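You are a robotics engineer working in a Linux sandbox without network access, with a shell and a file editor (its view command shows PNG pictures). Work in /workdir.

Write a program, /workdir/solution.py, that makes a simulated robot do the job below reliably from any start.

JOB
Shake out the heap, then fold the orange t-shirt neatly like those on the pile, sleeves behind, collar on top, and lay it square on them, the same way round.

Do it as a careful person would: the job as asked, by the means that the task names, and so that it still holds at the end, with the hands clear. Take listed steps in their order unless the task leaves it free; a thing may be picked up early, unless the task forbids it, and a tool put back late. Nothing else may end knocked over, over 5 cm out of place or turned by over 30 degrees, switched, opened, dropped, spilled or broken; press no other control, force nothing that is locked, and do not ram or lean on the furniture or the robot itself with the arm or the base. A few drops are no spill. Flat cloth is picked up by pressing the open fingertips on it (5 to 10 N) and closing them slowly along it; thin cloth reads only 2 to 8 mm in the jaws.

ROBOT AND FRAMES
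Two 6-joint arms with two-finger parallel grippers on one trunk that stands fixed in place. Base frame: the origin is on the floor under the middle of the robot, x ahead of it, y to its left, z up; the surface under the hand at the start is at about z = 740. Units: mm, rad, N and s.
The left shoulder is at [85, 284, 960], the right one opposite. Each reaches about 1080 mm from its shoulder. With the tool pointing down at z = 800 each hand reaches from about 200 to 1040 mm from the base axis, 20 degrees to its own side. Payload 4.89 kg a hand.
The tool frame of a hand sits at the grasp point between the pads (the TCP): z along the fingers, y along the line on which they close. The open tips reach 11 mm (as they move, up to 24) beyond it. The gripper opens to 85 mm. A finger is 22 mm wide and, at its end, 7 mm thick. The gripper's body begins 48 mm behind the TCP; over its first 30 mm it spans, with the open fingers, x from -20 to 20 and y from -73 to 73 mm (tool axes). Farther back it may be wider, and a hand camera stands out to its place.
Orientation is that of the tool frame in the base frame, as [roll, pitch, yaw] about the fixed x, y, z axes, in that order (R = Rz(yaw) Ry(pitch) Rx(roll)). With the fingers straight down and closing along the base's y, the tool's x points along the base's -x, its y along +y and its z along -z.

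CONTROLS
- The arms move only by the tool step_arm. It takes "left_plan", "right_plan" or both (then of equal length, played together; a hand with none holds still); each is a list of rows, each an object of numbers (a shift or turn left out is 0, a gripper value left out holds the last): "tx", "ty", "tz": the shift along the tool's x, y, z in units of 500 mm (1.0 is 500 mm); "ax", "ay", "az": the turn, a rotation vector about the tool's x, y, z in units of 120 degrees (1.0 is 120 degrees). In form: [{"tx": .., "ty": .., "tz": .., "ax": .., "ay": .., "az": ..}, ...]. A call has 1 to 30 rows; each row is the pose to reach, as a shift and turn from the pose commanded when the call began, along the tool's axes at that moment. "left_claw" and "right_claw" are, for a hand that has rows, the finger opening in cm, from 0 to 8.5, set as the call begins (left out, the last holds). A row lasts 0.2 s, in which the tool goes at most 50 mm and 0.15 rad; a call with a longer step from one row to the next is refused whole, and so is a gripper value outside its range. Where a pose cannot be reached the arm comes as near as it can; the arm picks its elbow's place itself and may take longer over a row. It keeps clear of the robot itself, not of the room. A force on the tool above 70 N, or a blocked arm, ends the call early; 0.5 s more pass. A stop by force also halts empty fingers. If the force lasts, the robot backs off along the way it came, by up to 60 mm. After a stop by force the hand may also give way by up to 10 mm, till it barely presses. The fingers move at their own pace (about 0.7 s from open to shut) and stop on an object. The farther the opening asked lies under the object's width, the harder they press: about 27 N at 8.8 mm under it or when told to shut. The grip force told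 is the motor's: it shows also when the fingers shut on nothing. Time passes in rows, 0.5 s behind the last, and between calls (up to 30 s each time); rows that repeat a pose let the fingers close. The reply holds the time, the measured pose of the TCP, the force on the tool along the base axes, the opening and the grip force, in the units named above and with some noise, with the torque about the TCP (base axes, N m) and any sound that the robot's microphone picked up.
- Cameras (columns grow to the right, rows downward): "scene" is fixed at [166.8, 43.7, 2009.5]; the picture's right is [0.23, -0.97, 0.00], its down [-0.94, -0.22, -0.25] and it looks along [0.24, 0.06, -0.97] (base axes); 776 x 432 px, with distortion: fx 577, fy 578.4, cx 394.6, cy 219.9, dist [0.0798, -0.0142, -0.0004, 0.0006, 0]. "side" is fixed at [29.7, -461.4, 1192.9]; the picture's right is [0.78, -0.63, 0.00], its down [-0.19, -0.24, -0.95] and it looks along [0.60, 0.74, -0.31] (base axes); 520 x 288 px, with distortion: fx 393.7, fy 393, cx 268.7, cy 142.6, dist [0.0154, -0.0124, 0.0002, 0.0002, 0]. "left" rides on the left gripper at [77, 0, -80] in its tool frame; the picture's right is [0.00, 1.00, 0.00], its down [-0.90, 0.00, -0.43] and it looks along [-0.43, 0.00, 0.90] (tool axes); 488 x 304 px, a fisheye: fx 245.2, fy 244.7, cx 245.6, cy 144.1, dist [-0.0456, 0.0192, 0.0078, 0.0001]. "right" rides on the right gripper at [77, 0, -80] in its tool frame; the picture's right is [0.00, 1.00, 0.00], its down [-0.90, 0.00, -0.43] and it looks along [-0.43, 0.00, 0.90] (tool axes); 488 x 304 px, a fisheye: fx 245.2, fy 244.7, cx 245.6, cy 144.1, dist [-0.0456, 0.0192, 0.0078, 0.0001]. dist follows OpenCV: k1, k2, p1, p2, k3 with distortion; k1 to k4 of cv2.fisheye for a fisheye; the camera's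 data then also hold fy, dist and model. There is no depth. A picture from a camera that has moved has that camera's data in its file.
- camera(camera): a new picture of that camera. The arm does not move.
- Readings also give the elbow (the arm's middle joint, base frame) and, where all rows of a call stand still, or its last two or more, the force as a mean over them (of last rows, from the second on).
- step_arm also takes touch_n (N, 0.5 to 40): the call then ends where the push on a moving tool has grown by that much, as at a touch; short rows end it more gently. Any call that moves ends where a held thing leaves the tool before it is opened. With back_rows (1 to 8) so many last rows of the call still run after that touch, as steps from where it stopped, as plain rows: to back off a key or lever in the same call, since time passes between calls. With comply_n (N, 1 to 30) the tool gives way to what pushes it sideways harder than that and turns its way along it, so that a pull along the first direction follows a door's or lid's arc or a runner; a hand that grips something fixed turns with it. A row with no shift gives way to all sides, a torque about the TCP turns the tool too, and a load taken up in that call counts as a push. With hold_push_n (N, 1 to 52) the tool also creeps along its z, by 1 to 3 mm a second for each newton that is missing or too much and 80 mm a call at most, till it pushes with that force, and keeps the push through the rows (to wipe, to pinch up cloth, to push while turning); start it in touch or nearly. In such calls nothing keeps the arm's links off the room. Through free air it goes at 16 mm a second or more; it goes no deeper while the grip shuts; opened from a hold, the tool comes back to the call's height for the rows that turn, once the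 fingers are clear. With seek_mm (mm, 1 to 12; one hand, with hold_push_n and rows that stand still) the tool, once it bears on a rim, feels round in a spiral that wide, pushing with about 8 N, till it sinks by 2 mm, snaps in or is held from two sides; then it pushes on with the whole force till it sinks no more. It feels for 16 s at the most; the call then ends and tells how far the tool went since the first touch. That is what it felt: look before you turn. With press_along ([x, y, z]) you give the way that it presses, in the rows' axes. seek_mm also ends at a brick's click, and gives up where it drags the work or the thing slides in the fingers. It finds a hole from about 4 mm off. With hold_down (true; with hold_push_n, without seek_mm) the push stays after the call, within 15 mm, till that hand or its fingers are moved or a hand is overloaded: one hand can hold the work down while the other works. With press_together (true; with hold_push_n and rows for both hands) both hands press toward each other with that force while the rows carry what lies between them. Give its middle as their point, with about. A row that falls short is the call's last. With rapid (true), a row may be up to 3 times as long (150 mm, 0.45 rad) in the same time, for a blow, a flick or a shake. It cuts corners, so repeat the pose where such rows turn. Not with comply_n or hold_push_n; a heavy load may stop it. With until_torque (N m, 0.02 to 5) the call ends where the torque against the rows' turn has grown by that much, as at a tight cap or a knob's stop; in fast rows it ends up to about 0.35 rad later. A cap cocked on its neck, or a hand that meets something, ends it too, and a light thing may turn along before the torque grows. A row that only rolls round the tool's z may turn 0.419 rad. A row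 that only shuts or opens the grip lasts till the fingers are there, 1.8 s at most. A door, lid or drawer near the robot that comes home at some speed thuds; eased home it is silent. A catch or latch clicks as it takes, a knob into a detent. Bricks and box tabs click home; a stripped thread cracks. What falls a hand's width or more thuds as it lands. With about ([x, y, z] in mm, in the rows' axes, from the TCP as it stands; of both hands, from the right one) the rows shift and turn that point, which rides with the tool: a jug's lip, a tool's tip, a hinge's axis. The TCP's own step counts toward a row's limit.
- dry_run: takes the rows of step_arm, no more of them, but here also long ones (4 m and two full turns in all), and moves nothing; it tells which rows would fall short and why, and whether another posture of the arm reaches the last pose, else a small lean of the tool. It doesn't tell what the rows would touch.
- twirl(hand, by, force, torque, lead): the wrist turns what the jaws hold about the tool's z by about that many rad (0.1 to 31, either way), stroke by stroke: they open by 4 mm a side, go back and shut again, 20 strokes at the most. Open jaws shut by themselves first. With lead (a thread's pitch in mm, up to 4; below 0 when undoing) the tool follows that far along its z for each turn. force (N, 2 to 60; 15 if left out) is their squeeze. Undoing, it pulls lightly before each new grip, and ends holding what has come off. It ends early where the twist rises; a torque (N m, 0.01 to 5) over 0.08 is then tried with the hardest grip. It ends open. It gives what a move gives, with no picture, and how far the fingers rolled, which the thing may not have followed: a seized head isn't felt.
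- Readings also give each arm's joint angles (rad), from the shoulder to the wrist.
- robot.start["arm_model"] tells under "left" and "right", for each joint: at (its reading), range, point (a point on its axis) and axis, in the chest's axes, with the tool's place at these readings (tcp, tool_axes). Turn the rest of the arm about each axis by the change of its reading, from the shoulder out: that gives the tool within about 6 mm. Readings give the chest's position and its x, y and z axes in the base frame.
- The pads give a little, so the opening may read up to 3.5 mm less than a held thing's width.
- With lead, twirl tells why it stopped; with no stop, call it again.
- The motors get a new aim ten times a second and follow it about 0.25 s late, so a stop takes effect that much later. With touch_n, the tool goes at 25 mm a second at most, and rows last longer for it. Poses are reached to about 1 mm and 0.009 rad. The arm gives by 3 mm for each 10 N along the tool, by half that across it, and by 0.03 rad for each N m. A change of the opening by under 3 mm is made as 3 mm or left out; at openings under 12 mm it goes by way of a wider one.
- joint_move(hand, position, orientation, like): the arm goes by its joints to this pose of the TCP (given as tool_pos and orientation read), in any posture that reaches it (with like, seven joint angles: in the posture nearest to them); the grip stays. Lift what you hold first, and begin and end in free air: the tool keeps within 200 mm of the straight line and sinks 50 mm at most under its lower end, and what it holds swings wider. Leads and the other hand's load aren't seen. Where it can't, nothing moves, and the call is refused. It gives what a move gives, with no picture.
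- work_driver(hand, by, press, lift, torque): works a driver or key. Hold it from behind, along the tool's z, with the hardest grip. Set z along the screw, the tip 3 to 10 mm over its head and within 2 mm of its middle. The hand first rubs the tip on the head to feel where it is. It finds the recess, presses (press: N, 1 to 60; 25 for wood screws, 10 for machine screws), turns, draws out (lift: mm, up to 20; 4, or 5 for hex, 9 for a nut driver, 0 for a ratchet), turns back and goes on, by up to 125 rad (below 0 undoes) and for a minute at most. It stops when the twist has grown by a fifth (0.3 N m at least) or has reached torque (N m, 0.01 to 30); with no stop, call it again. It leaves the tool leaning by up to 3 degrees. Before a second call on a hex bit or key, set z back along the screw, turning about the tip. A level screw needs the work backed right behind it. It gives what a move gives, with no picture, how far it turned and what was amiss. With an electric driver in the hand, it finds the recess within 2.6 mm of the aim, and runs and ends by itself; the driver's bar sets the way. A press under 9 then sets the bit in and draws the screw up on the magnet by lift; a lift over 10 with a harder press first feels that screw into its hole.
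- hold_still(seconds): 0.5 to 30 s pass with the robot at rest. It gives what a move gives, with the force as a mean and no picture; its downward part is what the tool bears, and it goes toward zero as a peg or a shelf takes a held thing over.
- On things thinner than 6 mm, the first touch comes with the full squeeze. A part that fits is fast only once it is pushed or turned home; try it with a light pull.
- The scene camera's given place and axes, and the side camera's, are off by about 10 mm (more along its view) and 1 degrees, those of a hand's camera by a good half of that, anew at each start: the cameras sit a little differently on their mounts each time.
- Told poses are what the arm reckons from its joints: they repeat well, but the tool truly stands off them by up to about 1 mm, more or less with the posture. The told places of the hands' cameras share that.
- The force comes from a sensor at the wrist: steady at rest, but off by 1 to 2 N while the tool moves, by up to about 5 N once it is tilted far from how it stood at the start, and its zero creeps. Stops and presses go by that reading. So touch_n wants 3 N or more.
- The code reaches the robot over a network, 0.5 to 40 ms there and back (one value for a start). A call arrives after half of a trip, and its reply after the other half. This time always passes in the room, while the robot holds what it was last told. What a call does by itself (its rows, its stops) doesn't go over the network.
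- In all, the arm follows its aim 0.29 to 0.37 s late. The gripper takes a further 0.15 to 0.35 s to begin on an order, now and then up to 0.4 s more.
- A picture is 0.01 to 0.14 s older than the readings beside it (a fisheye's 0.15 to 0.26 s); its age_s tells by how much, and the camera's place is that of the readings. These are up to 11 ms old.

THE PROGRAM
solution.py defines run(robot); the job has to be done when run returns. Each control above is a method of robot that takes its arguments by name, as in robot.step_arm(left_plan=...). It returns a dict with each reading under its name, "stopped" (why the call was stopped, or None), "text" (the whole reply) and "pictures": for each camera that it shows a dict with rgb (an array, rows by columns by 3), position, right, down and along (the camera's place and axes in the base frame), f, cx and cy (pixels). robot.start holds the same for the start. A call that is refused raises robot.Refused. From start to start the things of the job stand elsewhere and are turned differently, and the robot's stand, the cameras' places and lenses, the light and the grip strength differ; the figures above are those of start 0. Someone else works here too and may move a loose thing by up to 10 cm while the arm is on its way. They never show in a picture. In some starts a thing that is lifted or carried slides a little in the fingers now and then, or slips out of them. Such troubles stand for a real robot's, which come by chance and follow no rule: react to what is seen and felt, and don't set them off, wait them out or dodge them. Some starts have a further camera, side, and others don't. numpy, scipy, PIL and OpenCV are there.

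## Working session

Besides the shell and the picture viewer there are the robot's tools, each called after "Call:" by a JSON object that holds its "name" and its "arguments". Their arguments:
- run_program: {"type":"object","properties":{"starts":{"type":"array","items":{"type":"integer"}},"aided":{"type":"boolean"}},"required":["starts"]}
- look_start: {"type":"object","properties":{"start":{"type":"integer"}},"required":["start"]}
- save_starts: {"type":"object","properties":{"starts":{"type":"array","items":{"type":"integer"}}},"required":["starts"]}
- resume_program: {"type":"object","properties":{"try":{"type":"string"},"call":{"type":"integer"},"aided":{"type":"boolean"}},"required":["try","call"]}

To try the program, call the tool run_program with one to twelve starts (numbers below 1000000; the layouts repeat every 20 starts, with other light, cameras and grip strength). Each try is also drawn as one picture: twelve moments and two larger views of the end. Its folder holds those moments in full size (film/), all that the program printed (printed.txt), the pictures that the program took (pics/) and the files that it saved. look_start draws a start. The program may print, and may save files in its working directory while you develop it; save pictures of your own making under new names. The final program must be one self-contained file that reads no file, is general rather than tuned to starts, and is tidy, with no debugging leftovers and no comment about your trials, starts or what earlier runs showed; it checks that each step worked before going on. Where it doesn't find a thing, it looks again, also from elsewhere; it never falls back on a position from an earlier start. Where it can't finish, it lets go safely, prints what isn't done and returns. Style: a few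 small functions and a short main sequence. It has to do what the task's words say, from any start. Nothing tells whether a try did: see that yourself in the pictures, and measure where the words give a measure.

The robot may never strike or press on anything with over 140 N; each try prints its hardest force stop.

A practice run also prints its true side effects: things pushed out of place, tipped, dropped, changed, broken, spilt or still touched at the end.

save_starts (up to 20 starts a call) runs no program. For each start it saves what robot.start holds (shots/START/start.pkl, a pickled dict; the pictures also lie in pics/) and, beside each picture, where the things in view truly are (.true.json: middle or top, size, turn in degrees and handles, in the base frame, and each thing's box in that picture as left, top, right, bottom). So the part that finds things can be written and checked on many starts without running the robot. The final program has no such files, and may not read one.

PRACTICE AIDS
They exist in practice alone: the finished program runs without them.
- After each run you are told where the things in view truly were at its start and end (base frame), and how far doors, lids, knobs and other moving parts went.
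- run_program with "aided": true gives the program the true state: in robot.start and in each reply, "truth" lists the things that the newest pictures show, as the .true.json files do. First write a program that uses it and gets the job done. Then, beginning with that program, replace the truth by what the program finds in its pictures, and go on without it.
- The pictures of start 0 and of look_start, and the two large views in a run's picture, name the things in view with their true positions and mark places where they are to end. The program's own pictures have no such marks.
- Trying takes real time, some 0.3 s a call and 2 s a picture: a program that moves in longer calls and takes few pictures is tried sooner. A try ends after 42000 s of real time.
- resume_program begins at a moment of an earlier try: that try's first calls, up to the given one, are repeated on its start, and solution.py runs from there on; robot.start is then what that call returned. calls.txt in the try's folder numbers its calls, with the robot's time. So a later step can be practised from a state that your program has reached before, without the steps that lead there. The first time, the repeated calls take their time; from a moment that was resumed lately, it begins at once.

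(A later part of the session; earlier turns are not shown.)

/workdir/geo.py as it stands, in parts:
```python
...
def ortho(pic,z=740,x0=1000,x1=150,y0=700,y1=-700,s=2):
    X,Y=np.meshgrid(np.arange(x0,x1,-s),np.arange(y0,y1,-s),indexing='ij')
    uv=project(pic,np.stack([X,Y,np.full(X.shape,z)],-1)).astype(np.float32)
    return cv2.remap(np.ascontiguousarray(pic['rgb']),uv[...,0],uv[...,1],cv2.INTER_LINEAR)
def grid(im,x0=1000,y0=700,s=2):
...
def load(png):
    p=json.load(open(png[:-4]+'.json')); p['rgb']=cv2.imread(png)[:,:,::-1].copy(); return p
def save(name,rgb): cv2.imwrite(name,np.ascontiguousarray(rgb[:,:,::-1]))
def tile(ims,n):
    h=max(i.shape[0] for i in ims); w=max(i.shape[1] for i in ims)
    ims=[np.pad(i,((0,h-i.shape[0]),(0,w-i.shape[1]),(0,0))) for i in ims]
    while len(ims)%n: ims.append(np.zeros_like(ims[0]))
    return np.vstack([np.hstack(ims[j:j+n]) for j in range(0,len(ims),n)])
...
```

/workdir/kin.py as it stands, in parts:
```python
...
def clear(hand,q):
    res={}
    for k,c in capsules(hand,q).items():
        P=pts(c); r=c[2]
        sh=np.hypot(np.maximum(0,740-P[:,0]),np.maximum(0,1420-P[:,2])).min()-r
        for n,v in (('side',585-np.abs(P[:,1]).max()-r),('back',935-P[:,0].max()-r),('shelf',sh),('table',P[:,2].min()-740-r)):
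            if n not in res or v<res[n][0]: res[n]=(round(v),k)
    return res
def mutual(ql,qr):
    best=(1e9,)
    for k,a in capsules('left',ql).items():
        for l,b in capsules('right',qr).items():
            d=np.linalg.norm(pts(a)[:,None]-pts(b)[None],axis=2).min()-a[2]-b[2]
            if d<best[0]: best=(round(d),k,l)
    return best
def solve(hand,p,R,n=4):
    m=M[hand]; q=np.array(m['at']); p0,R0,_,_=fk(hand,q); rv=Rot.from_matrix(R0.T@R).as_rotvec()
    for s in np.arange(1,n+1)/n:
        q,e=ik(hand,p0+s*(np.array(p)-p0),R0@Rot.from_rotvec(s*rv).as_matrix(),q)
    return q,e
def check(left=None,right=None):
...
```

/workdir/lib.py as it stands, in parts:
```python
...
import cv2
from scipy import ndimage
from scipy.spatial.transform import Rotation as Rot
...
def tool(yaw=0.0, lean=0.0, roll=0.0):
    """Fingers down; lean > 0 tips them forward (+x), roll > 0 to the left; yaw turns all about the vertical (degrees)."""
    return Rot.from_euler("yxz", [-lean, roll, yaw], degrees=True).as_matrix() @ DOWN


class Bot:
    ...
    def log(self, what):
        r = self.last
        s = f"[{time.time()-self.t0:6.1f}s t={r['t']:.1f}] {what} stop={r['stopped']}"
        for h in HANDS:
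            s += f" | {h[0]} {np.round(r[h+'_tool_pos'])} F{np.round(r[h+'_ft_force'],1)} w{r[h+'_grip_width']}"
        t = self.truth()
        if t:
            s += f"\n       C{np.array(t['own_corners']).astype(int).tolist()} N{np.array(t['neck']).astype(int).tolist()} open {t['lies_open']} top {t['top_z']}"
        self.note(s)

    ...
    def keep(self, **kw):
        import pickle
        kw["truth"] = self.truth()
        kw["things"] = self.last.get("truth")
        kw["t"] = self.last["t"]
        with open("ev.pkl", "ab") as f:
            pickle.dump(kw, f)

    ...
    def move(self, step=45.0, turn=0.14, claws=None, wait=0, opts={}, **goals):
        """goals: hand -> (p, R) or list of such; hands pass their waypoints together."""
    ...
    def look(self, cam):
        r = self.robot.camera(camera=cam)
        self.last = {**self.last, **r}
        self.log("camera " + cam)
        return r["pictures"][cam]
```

Call:
{"name": "run_program", "arguments": {"starts": [0,1,2,3,4,5,6,7,8,9,10,11], "aided": true}}

```text
start 0: the program ran to its end; ended at 82 s after 45 calls; force stops 0; side effects: none; picture: runs/004_start0/film.png
truly, at the start (base frame, mm): orange t-shirt middle [488.0, 82.0, 772.0], its own corners (two of the hem, then the upper outer ends) [[424.0, 73.0, 741.0], [499.0, 83.0, 741.0], [592.0, 22.0, 741.0], [459.0, 3.0, 741.0]], the middle of its top edge [565.0, -9.0, 743.0], 18% lying open; folded orange t-shirt middle [469.0, -333.0, 800.0], turned -92.0 degrees; folded orange t-shirt middle [471.0, -340.0, 779.0], turned -90.0 degrees; folded orange t-shirt middle [476.0, -336.0, 758.0], turned -93.0 degrees; shirt board middle [473.0, -337.0, 744.0], turned -92.0 degrees
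truly, at the end (base frame, mm): orange t-shirt middle [415.0, 18.0, 756.0], its own corners (two of the hem, then the upper outer ends) [[406.0, 294.0, 750.0], [431.0, 194.0, 765.0], [365.0, -48.0, 768.0], [511.0, 105.0, 746.0]], the middle of its top edge [468.0, -176.0, 745.0], 30% lying open; folded orange t-shirt middle [469.0, -333.0, 800.0], turned -92.0 degrees; folded orange t-shirt middle [471.0, -340.0, 779.0], turned -90.0 degrees; folded orange t-shirt middle [476.0, -336.0, 758.0], turned -93.0 degrees; shirt board middle [473.0, -337.0, 744.0], turned -92.0 degrees

start 1: the program ran to its end; ended at 82 s after 45 calls; force stops 0; side effects: none; picture: runs/004_start1/film.png
truly, at the start (base frame, mm): orange t-shirt middle [506.0, 56.0, 772.0], its own corners (two of the hem, then the upper outer ends) [[538.0, 0.0, 741.0], [501.0, 66.0, 741.0], [524.0, 175.0, 741.0], [590.0, 57.0, 741.0]], the middle of its top edge [562.0, 161.0, 743.0], 18% lying open; folded orange t-shirt middle [439.0, -333.0, 800.0], turned -93.0 degrees; folded orange t-shirt middle [441.0, -341.0, 779.0], turned -91.0 degrees; folded orange t-shirt middle [447.0, -337.0, 758.0], turned -94.0 degrees; shirt board middle [444.0, -337.0, 744.0], turned -93.0 degrees
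truly, at the end (base frame, mm): orange t-shirt middle [477.0, 34.0, 747.0], its own corners (two of the hem, then the upper outer ends) [[562.0, 71.0, 742.0], [385.0, 315.0, 748.0], [627.0, 152.0, 741.0], [352.0, -211.0, 772.0]], the middle of its top edge [584.0, -107.0, 742.0], 55% lying open; folded orange t-shirt middle [439.0, -333.0, 800.0], turned -93.0 degrees; folded orange t-shirt middle [441.0, -341.0, 779.0], turned -91.0 degrees; folded orange t-shirt middle [447.0, -337.0, 758.0], turned -94.0 degrees; shirt board middle [444.0, -337.0, 744.0], turned -93.0 degrees

start 2: the program ran to its end; ended at 87 s after 45 calls; force stops 0; side effects: none; picture: runs/004_start2/film.png
truly, at the start (base frame, mm): orange t-shirt middle [523.0, 84.0, 772.0], its own corners (two of the hem, then the upper outer ends) [[558.0, 138.0, 741.0], [516.0, 75.0, 741.0], [409.0, 45.0, 741.0], [482.0, 158.0, 741.0]], the middle of its top edge [404.0, 85.0, 743.0], 18% lying open; folded orange t-shirt middle [437.0, -335.0, 800.0], turned -88.0 degrees; folded orange t-shirt middle [443.0, -339.0, 779.0], turned -87.0 degrees; folded orange t-shirt middle [446.0, -334.0, 758.0], turned -90.0 degrees; shirt board middle [441.0, -337.0, 744.0], turned -88.0 degrees
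truly, at the end (base frame, mm): orange t-shirt middle [564.0, -153.0, 764.0], its own corners (two of the hem, then the upper outer ends) [[660.0, -55.0, 742.0], [685.0, -161.0, 770.0], [369.0, -142.0, 741.0], [525.0, -120.0, 741.0]], the middle of its top edge [556.0, -159.0, 776.0], 22% lying open; folded orange t-shirt middle [437.0, -335.0, 800.0], turned -88.0 degrees; folded orange t-shirt middle [443.0, -339.0, 779.0], turned -87.0 degrees; folded orange t-shirt middle [446.0, -334.0, 758.0], turned -90.0 degrees; shirt board middle [441.0, -337.0, 744.0], turned -88.0 degrees

start 3: the program ran to its end; ended at 85 s after 45 calls; force stops 0; side effects: none; picture: runs/004_start3/film.png
truly, at the start (base frame, mm): orange t-shirt middle [491.0, 87.0, 772.0], its own corners (two of the hem, then the upper outer ends) [[428.0, 97.0, 741.0], [502.0, 84.0, 741.0], [573.0, -1.0, 741.0], [440.0, 20.0, 741.0]], the middle of its top edge [538.0, -22.0, 743.0], 18% lying open; folded orange t-shirt middle [456.0, -334.0, 800.0], turned -85.0 degrees; folded orange t-shirt middle [462.0, -336.0, 779.0], turned -84.0 degrees; folded orange t-shirt middle [468.0, -332.0, 758.0], turned -87.0 degrees; shirt board middle [461.0, -337.0, 744.0], turned -86.0 degrees
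truly, at the end (base frame, mm): orange t-shirt middle [438.0, 70.0, 750.0], its own corners (two of the hem, then the upper outer ends) [[386.0, 296.0, 742.0], [410.0, 309.0, 751.0], [419.0, 34.0, 775.0], [637.0, 38.0, 747.0]], the middle of its top edge [434.0, -157.0, 742.0], 48% lying open; folded orange t-shirt middle [456.0, -334.0, 800.0], turned -85.0 degrees; folded orange t-shirt middle [462.0, -336.0, 779.0], turned -84.0 degrees; folded orange t-shirt middle [468.0, -332.0, 758.0], turned -87.0 degrees; shirt board middle [461.0, -337.0, 744.0], turned -86.0 degrees

start 4: the program ran to its end; ended at 86 s after 45 calls; force stops 0; side effects: none; picture: runs/004_start4/film.png
truly, at the start (base frame, mm): orange t-shirt middle [487.0, 80.0, 772.0], its own corners (two of the hem, then the upper outer ends) [[425.0, 65.0, 741.0], [499.0, 82.0, 741.0], [597.0, 30.0, 741.0], [466.0, -1.0, 741.0]], the middle of its top edge [573.0, -3.0, 743.0], 18% lying open; folded orange t-shirt middle [458.0, -334.0, 800.0], turned -91.0 degrees; folded orange t-shirt middle [462.0, -340.0, 779.0], turned -89.0 degrees; folded orange t-shirt middle [466.0, -336.0, 758.0], turned -92.0 degrees; shirt board middle [462.0, -337.0, 744.0], turned -91.0 degrees
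truly, at the end (base frame, mm): orange t-shirt middle [408.0, 8.0, 755.0], its own corners (two of the hem, then the upper outer ends) [[554.0, 176.0, 748.0], [475.0, 231.0, 748.0], [469.0, -104.0, 751.0], [450.0, -99.0, 770.0]], the middle of its top edge [404.0, -86.0, 789.0], 34% lying open; folded orange t-shirt middle [458.0, -334.0, 800.0], turned -91.0 degrees; folded orange t-shirt middle [462.0, -340.0, 779.0], turned -89.0 degrees; folded orange t-shirt middle [466.0, -336.0, 758.0], turned -92.0 degrees; shirt board middle [462.0, -337.0, 744.0], turned -91.0 degrees

start 5: the program ran to its end; ended at 80 s after 45 calls; force stops 0; side effects: none; picture: runs/004_start5/film.png
truly, at the start (base frame, mm): orange t-shirt middle [507.0, 68.0, 770.0], its own corners (two of the hem, then the upper outer ends) [[492.0, -11.0, 742.0], [536.0, 60.0, 744.0], [593.0, 63.0, 741.0], [422.0, 7.0, 741.0]], the middle of its top edge [524.0, 168.0, 749.0], 18% lying open; folded orange t-shirt middle [438.0, -334.0, 800.0], turned -89.0 degrees; folded orange t-shirt middle [444.0, -339.0, 779.0], turned -88.0 degrees; folded orange t-shirt middle [446.0, -335.0, 758.0], turned -90.0 degrees; shirt board middle [443.0, -337.0, 744.0], turned -89.0 degrees
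truly, at the end (base frame, mm): orange t-shirt middle [473.0, 59.0, 748.0], its own corners (two of the hem, then the upper outer ends) [[426.0, -136.0, 766.0], [364.0, 75.0, 746.0], [393.0, 339.0, 752.0], [665.0, -68.0, 741.0]], the middle of its top edge [602.0, 201.0, 748.0], 60% lying open; folded orange t-shirt middle [438.0, -334.0, 800.0], turned -89.0 degrees; folded orange t-shirt middle [444.0, -339.0, 779.0], turned -88.0 degrees; folded orange t-shirt middle [446.0, -335.0, 758.0], turned -90.0 degrees; shirt board middle [443.0, -337.0, 744.0], turned -89.0 degrees

start 6: the program ran to its end; ended at 83 s after 45 calls; force stops 0; side effects: none; picture: runs/004_start6/film.png
truly, at the start (base frame, mm): orange t-shirt middle [500.0, 77.0, 770.0], its own corners (two of the hem, then the upper outer ends) [[438.0, 128.0, 742.0], [478.0, 56.0, 744.0], [454.0, 4.0, 741.0], [486.0, 181.0, 741.0]], the middle of its top edge [579.0, 15.0, 749.0], 18% lying open; folded orange t-shirt middle [440.0, -334.0, 800.0], turned -87.0 degrees; folded orange t-shirt middle [447.0, -337.0, 779.0], turned -86.0 degrees; folded orange t-shirt middle [451.0, -333.0, 758.0], turned -89.0 degrees; shirt board middle [445.0, -336.0, 744.0], turned -87.0 degrees
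truly, at the end (base frame, mm): orange t-shirt middle [456.0, 109.0, 751.0], its own corners (two of the hem, then the upper outer ends) [[625.0, -84.0, 742.0], [342.0, -137.0, 749.0], [512.0, 163.0, 754.0], [580.0, 246.0, 741.0]], the middle of its top edge [382.0, 306.0, 755.0], 53% lying open; folded orange t-shirt middle [440.0, -334.0, 800.0], turned -87.0 degrees; folded orange t-shirt middle [447.0, -337.0, 779.0], turned -86.0 degrees; folded orange t-shirt middle [451.0, -333.0, 758.0], turned -89.0 degrees; shirt board middle [445.0, -336.0, 744.0], turned -87.0 degrees

start 7: the program ran to its end; ended at 83 s after 45 calls; force stops 0; side effects: none; picture: runs/004_start7/film.png
truly, at the start (base frame, mm): orange t-shirt middle [495.0, 90.0, 772.0], its own corners (two of the hem, then the upper outer ends) [[437.0, 119.0, 741.0], [505.0, 85.0, 741.0], [548.0, -17.0, 741.0], [427.0, 41.0, 741.0]], the middle of its top edge [509.0, -27.0, 743.0], 18% lying open; folded orange t-shirt middle [472.0, -333.0, 800.0], turned -97.0 degrees; folded orange t-shirt middle [473.0, -344.0, 779.0], turned -96.0 degrees; folded orange t-shirt middle [479.0, -341.0, 758.0], turned -98.0 degrees; shirt board middle [476.0, -337.0, 744.0], turned -97.0 degrees
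truly, at the end (base frame, mm): orange t-shirt middle [481.0, 25.0, 746.0], its own corners (two of the hem, then the upper outer ends) [[379.0, 320.0, 754.0], [553.0, 86.0, 742.0], [417.0, -184.0, 791.0], [680.0, 160.0, 750.0]], the middle of its top edge [601.0, -114.0, 742.0], 60% lying open; folded orange t-shirt middle [472.0, -333.0, 800.0], turned -97.0 degrees; folded orange t-shirt middle [473.0, -344.0, 779.0], turned -96.0 degrees; folded orange t-shirt middle [479.0, -341.0, 758.0], turned -98.0 degrees; shirt board middle [476.0, -337.0, 744.0], turned -97.0 degrees

start 8: the program ran to its end; ended at 86 s after 45 calls; force stops 0; side effects: none; picture: runs/004_start8/film.png
truly, at the start (base frame, mm): orange t-shirt middle [499.0, 74.0, 770.0], its own corners (two of the hem, then the upper outer ends) [[420.0, 83.0, 742.0], [493.0, 44.0, 744.0], [500.0, -13.0, 741.0], [432.0, 154.0, 741.0]], the middle of its top edge [600.0, 64.0, 749.0], 17% lying open; folded orange t-shirt middle [421.0, -333.0, 800.0], turned -86.0 degrees; folded orange t-shirt middle [428.0, -335.0, 779.0], turned -85.0 degrees; folded orange t-shirt middle [433.0, -331.0, 758.0], turned -87.0 degrees; shirt board middle [426.0, -336.0, 744.0], turned -86.0 degrees
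truly, at the end (base frame, mm): orange t-shirt middle [475.0, 66.0, 747.0], its own corners (two of the hem, then the upper outer ends) [[367.0, -125.0, 777.0], [532.0, 17.0, 753.0], [389.0, 354.0, 754.0], [625.0, -78.0, 741.0]], the middle of its top edge [618.0, 192.0, 742.0], 62% lying open; folded orange t-shirt middle [421.0, -333.0, 800.0], turned -86.0 degrees; folded orange t-shirt middle [428.0, -335.0, 779.0], turned -85.0 degrees; folded orange t-shirt middle [433.0, -331.0, 758.0], turned -87.0 degrees; shirt board middle [426.0, -336.0, 744.0], turned -86.0 degrees

start 9: the program ran to its end; ended at 82 s after 45 calls; force stops 0; side effects: none; picture: runs/004_start9/film.png
truly, at the start (base frame, mm): orange t-shirt middle [497.0, 92.0, 772.0], its own corners (two of the hem, then the upper outer ends) [[444.0, 128.0, 741.0], [506.0, 85.0, 741.0], [535.0, -22.0, 741.0], [423.0, 53.0, 741.0]], the middle of its top edge [494.0, -27.0, 743.0], 18% lying open; folded orange t-shirt middle [530.0, -332.0, 800.0], turned -86.0 degrees; folded orange t-shirt middle [537.0, -335.0, 779.0], turned -85.0 degrees; folded orange t-shirt middle [542.0, -330.0, 758.0], turned -88.0 degrees; shirt board middle [535.0, -335.0, 744.0], turned -87.0 degrees
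truly, at the end (base frame, mm): orange t-shirt middle [470.0, 107.0, 747.0], its own corners (two of the hem, then the upper outer ends) [[428.0, 309.0, 742.0], [554.0, 121.0, 741.0], [378.0, -172.0, 748.0], [652.0, 261.0, 750.0]], the middle of its top edge [596.0, -9.0, 742.0], 60% lying open; folded orange t-shirt middle [530.0, -332.0, 800.0], turned -86.0 degrees; folded orange t-shirt middle [537.0, -335.0, 779.0], turned -85.0 degrees; folded orange t-shirt middle [542.0, -330.0, 758.0], turned -88.0 degrees; shirt board middle [535.0, -335.0, 744.0], turned -87.0 degrees

start 10: the program ran to its end; ended at 83 s after 45 calls; force stops 0; side effects: none; picture: runs/004_start10/film.png
truly, at the start (base frame, mm): orange t-shirt middle [508.0, 68.0, 770.0], its own corners (two of the hem, then the upper outer ends) [[501.0, -12.0, 742.0], [537.0, 63.0, 744.0], [594.0, 72.0, 741.0], [430.0, -2.0, 741.0]], the middle of its top edge [514.0, 169.0, 749.0], 18% lying open; folded orange t-shirt middle [520.0, -331.0, 800.0], turned -98.0 degrees; folded orange t-shirt middle [522.0, -343.0, 779.0], turned -97.0 degrees; folded orange t-shirt middle [528.0, -340.0, 758.0], turned -99.0 degrees; shirt board middle [524.0, -335.0, 744.0], turned -98.0 degrees
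truly, at the end (base frame, mm): orange t-shirt middle [475.0, 44.0, 746.0], its own corners (two of the hem, then the upper outer ends) [[398.0, -153.0, 781.0], [560.0, -26.0, 754.0], [421.0, 316.0, 761.0], [677.0, -68.0, 741.0]], the middle of its top edge [588.0, 190.0, 742.0], 59% lying open; folded orange t-shirt middle [520.0, -331.0, 800.0], turned -98.0 degrees; folded orange t-shirt middle [522.0, -343.0, 779.0], turned -97.0 degrees; folded orange t-shirt middle [528.0, -340.0, 758.0], turned -99.0 degrees; shirt board middle [524.0, -335.0, 744.0], turned -98.0 degrees

start 11: the program ran to its end; ended at 88 s after 45 calls; force stops 0; side effects: none; picture: runs/004_start11/film.png
truly, at the start (base frame, mm): orange t-shirt middle [508.0, 81.0, 770.0], its own corners (two of the hem, then the upper outer ends) [[557.0, 145.0, 742.0], [486.0, 102.0, 744.0], [434.0, 125.0, 741.0], [612.0, 98.0, 741.0]], the middle of its top edge [448.0, 0.0, 749.0], 17% lying open; folded orange t-shirt middle [451.0, -332.0, 800.0], turned -90.0 degrees; folded orange t-shirt middle [456.0, -337.0, 779.0], turned -89.0 degrees; folded orange t-shirt middle [459.0, -333.0, 758.0], turned -91.0 degrees; shirt board middle [456.0, -335.0, 744.0], turned -90.0 degrees
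truly, at the end (base frame, mm): orange t-shirt middle [480.0, 54.0, 746.0], its own corners (two of the hem, then the upper outer ends) [[399.0, 359.0, 749.0], [594.0, 97.0, 755.0], [451.0, -176.0, 747.0], [636.0, 155.0, 741.0]], the middle of its top edge [574.0, -102.0, 742.0], 56% lying open; folded orange t-shirt middle [451.0, -332.0, 800.0], turned -90.0 degrees; folded orange t-shirt middle [456.0, -337.0, 779.0], turned -89.0 degrees; folded orange t-shirt middle [459.0, -333.0, 758.0], turned -91.0 degrees; shirt board middle [456.0, -335.0, 744.0], turned -90.0 degrees
```

```bash
cd /workdir; for d in runs/004*/; do echo $d $(grep stretched $d/log.txt) $(grep -a '^\[' $d/log.txt | tail -1 | cut -c1-20); done
```

```text
runs/004_start0/ stretched 465.80164233287115 [ 994.1s t=82.1] cam
runs/004_start1/ stretched 539.5007599623934 [ 942.8s t=81.8] cam
runs/004_start10/ stretched 530.2006978494087 [ 866.9s t=83.0] cam
runs/004_start11/ stretched 532.1004980264537 [ 949.8s t=88.0] cam
runs/004_start2/ stretched 501.60012958531024 [ 945.0s t=86.6] cam
runs/004_start3/ stretched 476.40035684285544 [ 898.5s t=84.8] cam
runs/004_start4/ stretched 414.800192863986 [1058.1s t=85.8] cam
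runs/004_start5/ stretched 538.600009283327 [ 823.1s t=79.9] cam
runs/004_start6/ stretched 459.30044633115693 [ 894.4s t=83.4] cam
runs/004_start7/ stretched 543.7009196240155 [ 911.5s t=83.1] cam
runs/004_start8/ stretched 534.20270497256 [ 952.3s t=85.7] cam
runs/004_start9/ stretched 506.9016768565675 [ 916.5s t=81.5] cam
```

```bash
cd /workdir; cat > show.py <<'EOF'
import sys, pickle, glob, re
from geo import *
def events(d):
    out=[]
    with open(d+'/ev.pkl','rb') as f:
        while True:
            try: out.append(pickle.load(f))
            except EOFError: return out
def dirs(run): return sorted(glob.glob(f'/workdir/runs/{run}_*'),key=lambda d:int(re.search(r'start(\d+)',d).group(1)))
def top(e,s=2,x0=860,x1=240,y0=480,y1=-260,z=746,marks=True,label=''):
    im=ortho(e['pic'],z,x0,x1,y0,y1,s)
    t=e.get('truth')
    px=lambda p:(int((y0-p[1])/s),int((x0-p[0])/s))
    if t and marks:
        for p,c in zip(t['own_corners']+[t['neck']],[(255,0,0),(255,0,0),(0,0,255),(0,0,255),(0,200,0)]):
            cv2.circle(im,px(p),3,c,1)
    for p in e.get('pts',[]): cv2.drawMarker(im,px(p),(0,0,0),cv2.MARKER_CROSS,9)
    cv2.putText(im,label,(4,14),0,.45,(200,0,200),1)
    return im
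def shots(d):
    ev=events(d); out=[]
    for e in ev:
        if 'pic' in e: out.append(e)
        elif e['tag']=='pinch' and out: out[-1].setdefault('pts',[]).extend(v[0] for v in e['at'].values())
    return out
EOF
python3 -c "
from show import *
ims=[];im2=[]
for d in dirs('004'):
    S=shots(d)
    ims.append(top(S[-1],s=2,x0=800,x1=260,y0=440,y1=-260,label=d[-7:]))
    for e in S[1:4]: im2.append(top(e,s=2.4,x0=680,x1=330,y0=360,y1=-240,label=d[-7:]+e['tag']))
save('view/a.png',tile(ims,4)); save('view/b.png',tile(im2,6))
"
```

```text
(no output)
```

View /workdir/view/a.png

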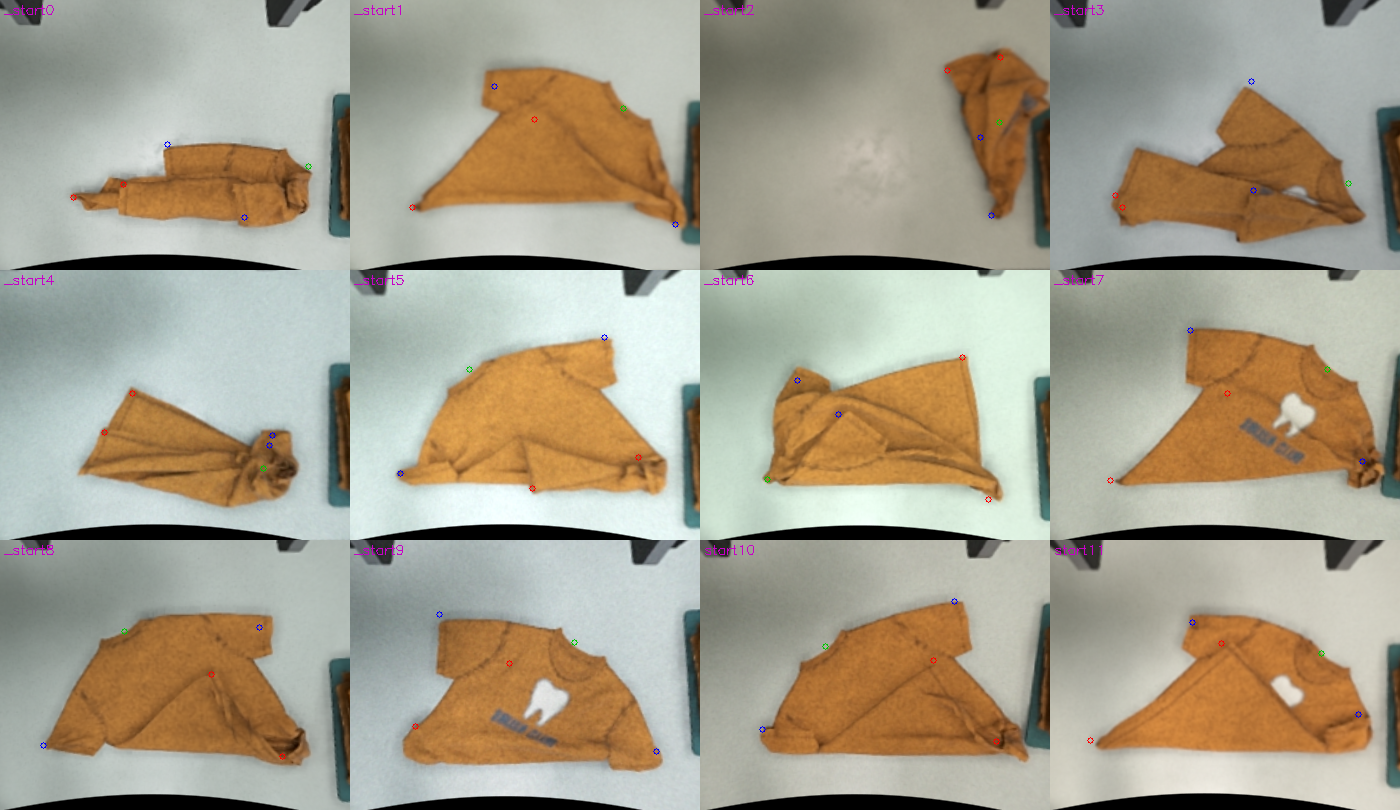

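View /workdir/view/b.png

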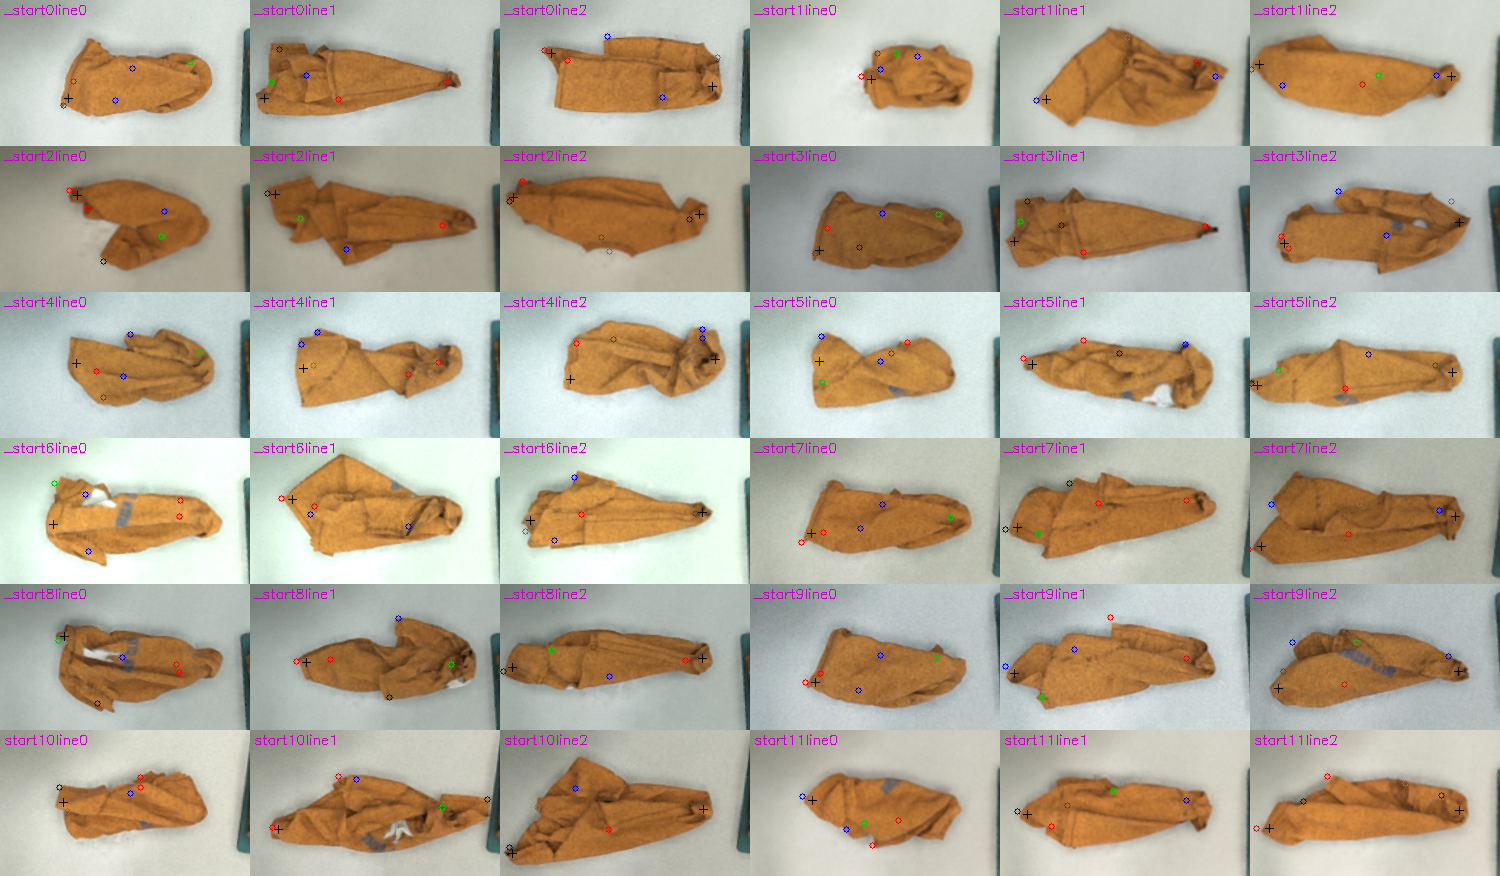

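```bash
cd /workdir
python3 -c "
from show import *
ims=[]
for s in (7,5):
    e=shots(f'runs/004_start{s}')[-1]
    ims.append(grid(top(e,s=.8,x0=740,x1=300,y0=380,y1=-240),740,380,.8))
save('view/a.png',tile(ims,2))
"; grep -A1 -E "t=(6[0-9]|7[0-9]|8[0-9])\." runs/004_start2/log.txt | cut -c1-170 | tail -26
```

```text
       C[[596, 307, 742], [460, 117, 741], [504, -95, 773], [548, 338, 755]] N[428, 98, 742] open 0.36 top 786.0
[ 658.9s t=65.3] step 5 {'left': 45, 'right': 45} {'rapid': True} stop=None | l [555. 327. 838.] F[ 0.   0.3 -0.1] w44.8 | r [ 513. -118.  837.] F[-0.1 -0.3  0.1] w45.2
       C[[596, 307, 742], [460, 117, 741], [504, -95, 773], [548, 338, 755]] N[428, 98, 742] open 0.36 top 786.0
[ 667.7s t=66.6] step 3   stop=None | l [557. 327. 767.] F[-0.7 -0.3  0.8] w45.2 | r [ 516. -119.  767.] F[ 0.  -0.3  1.2] w45.2
       C[[597, 307, 742], [460, 117, 741], [503, -95, 760], [547, 343, 741]] N[428, 98, 742] open 0.36 top 782.0
[ 683.8s t=67.6] step 2  {'hold_push_n': 6} stop=None | l [557. 327. 765.] F[-0.3 -0.3  5. ] w45.2 | r [ 516. -119.  766.] F[0.3 0.  3. ] w45.6
       C[[597, 307, 742], [460, 117, 741], [502, -95, 759], [546, 343, 741]] N[428, 98, 742] open 0.36 top 781.0
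[ 783.9s t=73.3] step 1 {'left': 0, 'right': 0} {'hold_push_n': 6} stop=None | l [556. 327. 768.] F[-0.5  0.3  5.7] w7.6 | r [ 515. -118.  768.] F[-0.5 -0.2  6.2] w6.4
       C[[578, 320, 741], [460, 117, 741], [512, -90, 759], [562, 343, 744]] N[430, 98, 742] open 0.34 top 783.0
[ 814.2s t=75.0] step 5  {'rapid': True} stop=None | l [ 601.  293. 1127.] F[-0.7 -0.9 -0.6] w7.1 | r [ 602. -153. 1127.] F[-0.2  0.1 -0.3] w6.0
       C[[600, 291, 1080], [609, 83, 862], [597, -125, 1119], [604, 309, 1104]] N[548, 51, 1002] open 0.22 top 1132.0
[ 846.3s t=77.1] step 4  {'touch_n': 4} stop=stopped in row 3 (right hand): the force on the tool changed by as much as was asked; the commanded pose now lies on the row'
       C[[637, -71, 742], [637, -360, 842], [597, -153, 1121], [514, -130, 741]] N[573, -267, 900] open 0.15 top 1134.0
--
[ 888.7s t=80.0] step 11  {'rapid': True} stop=None | l [ 670.  313. 1051.] F[-0.4  0.   0.3] w0.0 | r [ 669. -173. 1049.] F[-0.2 -0.4 -0.5] w5.2
       C[[659, -56, 742], [692, -177, 764], [666, -145, 1041], [527, -119, 742]] N[614, -187, 811] open 0.14 top 1055.0
[ 917.3s t=82.1] step 7  {'rapid': True} stop=None | l [400. 313. 778.] F[-0.2  0.1 -0.1] w0.0 | r [ 400. -174.  779.] F[ 0.6 -0.3  0.9] w5.2
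       C[[660, -55, 742], [684, -160, 771], [397, -145, 771], [525, -120, 741]] N[555, -160, 775] open 0.21 top 830.0
[ 931.7s t=83.5] step 1 {'left': 45, 'right': 45}  stop=None | l [400. 313. 778.] F[-0.7 -0.2  0.3] w45.2 | r [ 400. -174.  779.] F[ 0.4 -0.4  0.1] w45.2
       C[[660, -55, 742], [685, -161, 770], [396, -141, 769], [525, -120, 741]] N[556, -159, 776] open 0.21 top 830.0
[ 939.0s t=84.6] step 1  {'rapid': True} stop=None | l [400. 313. 879.] F[ 0.1  0.9 -0.5] w45.2 | r [ 400. -173.  879.] F[ 0.1  0.1 -0.4] w45.2
       C[[660, -55, 742], [685, -161, 770], [369, -142, 741], [525, -120, 741]] N[556, -159, 776] open 0.22 top 830.0
[ 944.4s t=86.6] step 7 {'left': 85, 'right': 85} {'rapid': True} stop=None | l [ 570.  130. 1230.] F[-0.3  0.4  0. ] w85.3 | r [ 480. -300. 1150.] F[ 0.1  0.2 -0.1] w85.
       C[[660, -55, 742], [685, -161, 770], [369, -142, 741], [525, -120, 741]] N[556, -159, 776] open 0.22 top 830.0
[ 945.0s t=86.6] camera left stop=None | l [ 570.  130. 1230.] F[-0.3  0.4  0. ] w85.3 | r [ 480. -300. 1150.] F[ 0.1  0.2 -0.1] w85.3
       C[[660, -55, 742], [685, -161, 770], [369, -142, 741], [525, -120, 741]] N[556, -159, 776] open 0.22 top 830.0
```

View /workdir/view/a.png

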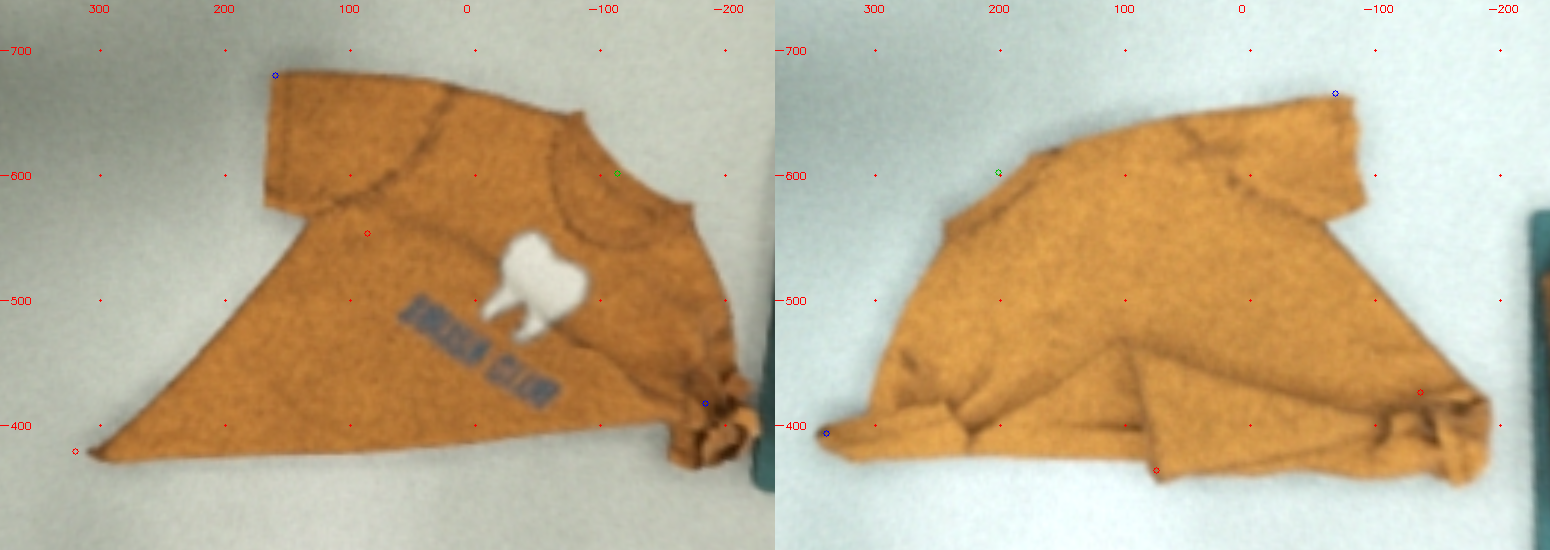

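```bash
cd /workdir
cat > vis.py <<'EOF'

# ---------------------------------------------------------------- seeing

CELL = 2.0
GRID = np.stack(np.meshgrid(940 - CELL * np.arange(360), 590 - CELL * np.arange(590), indexing="ij"), -1)


def cell(p):
    """(row, column) of the grid at the places p."""
    return (GRID[0, 0] - np.asarray(p, float)) / CELL


def camera_axes(pic):
    return np.array([pic["right"], pic["down"], pic["along"]], float).T


def remount(pic, error):
    """The picture with its camera shifted (mm) and turned (rad) on its mount."""
    axes = camera_axes(pic)
    right, down, along = (axes @ Rot.from_rotvec(error[3:]).as_matrix()).T
    return {**pic, "position": pic["position"] + axes @ error[:3], "right": right, "down": down, "along": along}


def project(pic, points):
    """Pixels of base-frame points in a fisheye picture."""
    x, y, z = np.moveaxis((points - np.asarray(pic["position"])) @ camera_axes(pic), -1, 0)
    r = np.hypot(x, y) + 1e-9
    t = np.minimum(np.arctan2(r, z), 1.4)
    g = t * (1 + sum(k * t ** (2 * i + 2) for i, k in enumerate(pic["dist"]))) / r
    return np.stack([x * g * pic["f"] + pic["cx"], y * g * pic["fy"] + pic["cy"]], -1)


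def from_above(pic, z):
    """The picture redrawn on the grid, for things at height z."""
    uv = project(pic, np.dstack([GRID, np.full(GRID.shape[:2], z)])).astype(np.float32)
    return cv2.remap(np.ascontiguousarray(pic["rgb"]), uv, None, cv2.INTER_CUBIC).astype(np.float32)


def orange(rgb):
    r, g, b = np.moveaxis(cv2.GaussianBlur(rgb, (0, 0), 0.7), -1, 0)
    return (r - b > 0.36 * r + 4) & (r > 1.12 * g)


def largest(mask):
    labels, n = ndimage.label(mask)
    return labels == 1 + np.argmax(np.bincount(labels.ravel())[1:]) if n else mask


def print_centre(pic, near):
    """Middle of the white print on the pile, or None."""
    rgb = from_above(pic, near[2])
    cloth = orange(rgb)
    spot = largest(ndimage.binary_fill_holes(cloth) & ~cloth & (np.linalg.norm(GRID - near[:2], axis=-1) < 110))
    if not 2000 < spot.sum() * CELL ** 2 < 7000:
        return None
    return np.append(GRID[spot].mean(0), near[2])


def mount_error(sightings):
    """How the hand camera sits on its mount, from pictures of one fixed point."""
    pixels = [project(pic, p) for pic, p in sightings]
    spread = np.array([4, 4, 4, 0.008, 0.008, 0.008])

    def misfit(v):
        off = [(project(remount(pic, v[:6] * spread), v[6:]) - uv) / 0.4 for (pic, _), uv in zip(sightings, pixels)]
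        return np.concatenate(off + [v[:6]])

    fit = least_squares(misfit, np.append(np.zeros(6), sightings[0][1]), loss="soft_l1")
    return fit.x[:6] * spread, fit.x[6:], fit.fun

EOF
sed -i 's/^from scipy import ndimage$/from scipy import ndimage\nfrom scipy.optimize import least_squares/' lib.py
cat > exp.py <<'EOF'
FAST = {"rapid": True}
PARK = ([480, 350, 1200], tool(0))
CAL = [([0, 400, 410], 0, -12, 12), ([40, 60, 330], 0, -15, 0), ([-40, 40, 170], 0, 0, 0), ([0, 0, 200], 80, 0, 0), ([-60, 200, 330], 80, -10, 0), ([160, 80, 260], 150, 0, 0),
       ([0, 160, 180], -80, 0, 0), ([100, 100, 380], -80, -20, 0), ([-100, 220, 220], -30, 15, 0)]
def run(robot):
    b = Bot(robot)
    c = np.array([470, -335, 810.])
    for off, yaw, lean, roll in CAL:
        b.move(step=120, turn=.4, opts=FAST, wait=1, left=PARK, right=(c + off, tool(yaw, lean, roll)))
        b.keep(tag="cal", pic=b.look("right"))
EOF
cat lib.py vis.py exp.py > solution.py
python3 -c "
from kin import *
exec(open('exp.py').read())
for cx in (420,535):
  for off,y,l,r in CAL:
    q,e=solve('right',np.array([cx,-335,810])+off,tool(y,l,r)); c=clear('right',q); print(off,round(e),np.round(q,1),c['side'],c['shelf'],mutual(solve('left',*PARK)[0],q))
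"
```

```text
[0, 400, 410] 0 [0.6 0.2 0.  1.1 1.3 1.3 0.6] (150, 'elbow') (219, 'w1') (162, 'grip', 'grip')
[40, 60, 330] 0 [ 0.  -0.1  0.   1.6  1.3  1.6  0. ] (91, 'elbow') (172, 'w3') (317, 'elbow', 'elbow')
[-40, 40, 170] 0 [-0.  -0.4  0.   2.3  1.9  1.6 -0. ] (86, 'w1') (360, 'w3') (322, 'elbow', 'elbow')
[0, 0, 200] 0 [-0.1 -0.3  0.   2.2  1.9  1.6 -1.5] (58, 'w1') (311, 'w3') (303, 'elbow', 'elbow')
[-60, 200, 330] 0 [ 0.5 -0.1  0.   1.7  1.4  1.7 -0.9] (63, 'elbow') (331, 'w3') (340, 'w2', 'w3')
[160, 80, 260] 0 [ 0.1  0.1  0.   1.7  1.8  1.6 -2.6] (95, 'elbow') (141, 'w3') (321, 'elbow', 'elbow')
[0, 160, 180] 0 [ 0.3 -0.1  0.   2.1  2.   1.6  1.7] (79, 'elbow') (319, 'w3') (340, 'elbow', 'elbow')
[100, 100, 380] 0 [-0.1 -0.1  0.   1.5  1.4  1.2  1.3] (68, 'w1') (162, 'w3') (317, 'elbow', 'elbow')
[-100, 220, 220] 0 [ 0.7 -0.2  0.   2.1  2.   1.8  1.2] (31, 'elbow') (437, 'w1') (296, 'elbow', 'w3')
[0, 400, 410] 0 [0.5 0.5 0.  0.8 1.2 1.3 0.5] (188, 'elbow') (108, 'w3') (167, 'grip', 'grip')
[40, 60, 330] 0 [0.  0.2 0.  1.3 1.2 1.6 0. ] (94, 'elbow') (59, 'w3') (336, 'elbow', 'elbow')
[-40, 40, 170] 0 [-0.  -0.1  0.   2.1  2.   1.6 -0. ] (85, 'w1') (261, 'w3') (316, 'elbow', 'elbow')
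[0, 0, 200] 0 [-0.1 -0.   0.   1.9  1.9  1.6 -1.5] (54, 'w1') (211, 'w3') (321, 'elbow', 'elbow')
[-60, 200, 330] 0 [ 0.4  0.1  0.   1.5  1.5  1.7 -1. ] (103, 'elbow') (216, 'w3') (322, 'elbow', 'elbow')
[160, 80, 260] 0 [ 0.   0.4  0.   1.3  1.7  1.6 -2.6] (99, 'elbow') (57, 'w3') (351, 'elbow', 'elbow')
[0, 160, 180] 0 [0.2 0.1 0.  1.8 2.  1.6 1.6] (104, 'elbow') (223, 'w3') (313, 'elbow', 'elbow')
[100, 100, 380] 0 [-0.1  0.2  0.   1.2  1.4  1.2  1.3] (67, 'w1') (47, 'w3') (348, 'elbow', 'elbow')
[-100, 220, 220] 0 [ 0.5 -0.1  0.   2.   2.1  1.8  1. ] (83, 'elbow') (347, 'w3') (332, 'grip', 'w3')
```

```bash
cd /workdir; cat > lib.py <<'EOF'
import time
import cv2
import numpy as np
from scipy import ndimage
from scipy.optimize import least_squares
from scipy.spatial.transform import Rotation as Rot

DOWN = np.diag([-1.0, 1.0, -1.0])
HANDS = ("left", "right")
TABLE = 740.0


def pose(x, y, z, yaw=0.0, lean=0.0, roll=0.0):
    """Fingers down; lean tips them forward, roll to the left, then yaw turns all about the vertical (degrees)."""
    return np.array([x, y, z, yaw, lean, roll], float)


def axes_of(p):
    return Rot.from_euler("yxz", [-p[4], p[5], p[3]], degrees=True).as_matrix() @ DOWN


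def tool(yaw=0.0, lean=0.0, roll=0.0):
    return axes_of(pose(0, 0, 0, yaw, lean, roll))


class Bot:
    def __init__(self, robot):
        self.robot, self.last = robot, robot.start
        self.mount = np.zeros(6)
        self.t0 = time.time()

    def at(self, hand):
        turn = Rot.from_euler("xyz", self.last[hand + "_orientation"]) * Rot.from_matrix(DOWN)
        lean, roll, yaw = turn.as_euler("yxz", degrees=True)
        return pose(*self.last[hand + "_tool_pos"], yaw, -lean, roll)

    def play(self, paths, claw=None, **options):
        """paths: for each hand that moves, one pose a row."""
        count = len(next(iter(paths.values())))
        for first in range(0, count, 30):
            args = dict(options)
            for hand, path in paths.items():
                start = self.at(hand)
                back = axes_of(start).T
                rows = [(*back @ (p[:3] - start[:3]) / 500, *Rot.from_matrix(back @ axes_of(p)).as_rotvec(degrees=True) / 120)
                        for p in path[first:first + 30]]
                args[hand + "_plan"] = [dict(zip(("tx", "ty", "tz", "ax", "ay", "az"), map(float, row))) for row in rows]
                if claw is not None:
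                    args[hand + "_claw"] = claw / 10
            self.last = self.robot.step_arm(**args)
            self.log(f"step {count} {claw} {options}")
            if self.last["stopped"]:
                break

    def move(self, step=110.0, claw=None, wait=0, touch_n=None, **goals):
        """goals: for each hand a pose or a list of poses; the hands pass theirs together, step mm a row at most."""
        corners = np.array([np.vstack([self.at(hand), goal]) for hand, goal in goals.items()])
        rows = []
        for a, b in zip(corners.swapaxes(0, 1), corners.swapaxes(0, 1)[1:]):
            need = max(np.linalg.norm((b - a)[:, :3], axis=1).max() / step, np.abs(b - a)[:, 3:].sum(1).max() / (8 if touch_n else 22))
            rows += list(np.linspace(a, b, int(need) + 2)[1:])
        rows += rows[-1:] * wait
        self.play(dict(zip(goals, np.swapaxes(rows, 0, 1))), claw, **({"touch_n": touch_n} if touch_n else {"rapid": True}))

    def hold(self, hands, rows=1, claw=None, **options):
        self.play({hand: [self.at(hand)] * rows for hand in hands}, claw, **options)

    def look(self, cam="right"):
        r = self.robot.camera(camera=cam)
        self.last = {**self.last, **r}
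        self.log("camera " + cam)
        return remount(r["pictures"][cam], self.mount) if cam == "right" else r["pictures"][cam]

    # DEBUG
    def log(self, what):
        r = self.last
        s = f"[{time.time()-self.t0:6.1f}s t={r['t']:.1f}] {what} {(r['stopped'] or '')[:90]}"
        for h in HANDS:
            s += f" | {h[0]} {np.round(self.at(h)).astype(int).tolist()} F{np.round(r[h+'_ft_force'],1).tolist()} w{r[h+'_grip_width']}"
        t = self.truth()
        if t:
            s += f"\n       C{np.array(t['own_corners']).astype(int).tolist()} N{np.array(t['neck']).astype(int).tolist()} open {t['lies_open']} top {t['top_z']}"
        self.note(s)

    def truth(self):
        for t in self.last.get("truth", []) or []:
            if t.get("name") == "orange t-shirt":
                return t

    def note(self, *s):
        with open("log.txt", "a") as f:
            print(*s, file=f)

    def keep(self, **kw):
        import pickle
        kw.update(truth=self.truth(), things=self.last.get("truth"), t=self.last["t"], mount=self.mount)
        with open("ev.pkl", "ab") as f:
            pickle.dump(kw, f)
EOF
cat > exp.py <<'EOF'
PARK = pose(480, 350, 1200)
CAL = [pose(470, 65, 1220, 0, -12, 12), pose(510, -275, 1140, 0, -15), pose(430, -295, 980), pose(470, -335, 1010, 80), pose(410, -135, 1140, 80, -10), pose(630, -255, 1070, 150),
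       pose(470, -175, 990, -80), pose(570, -235, 1190, -80, -20), pose(400, -115, 1030, -30, 15)]
def run(robot):
    b = Bot(robot)
    for p in CAL:
        b.move(wait=1, left=PARK, right=p)
        b.keep(tag="cal", pic=b.look("right"))
EOF
cat lib.py vis.py exp.py > solution.py
```

```text
(no output)
```

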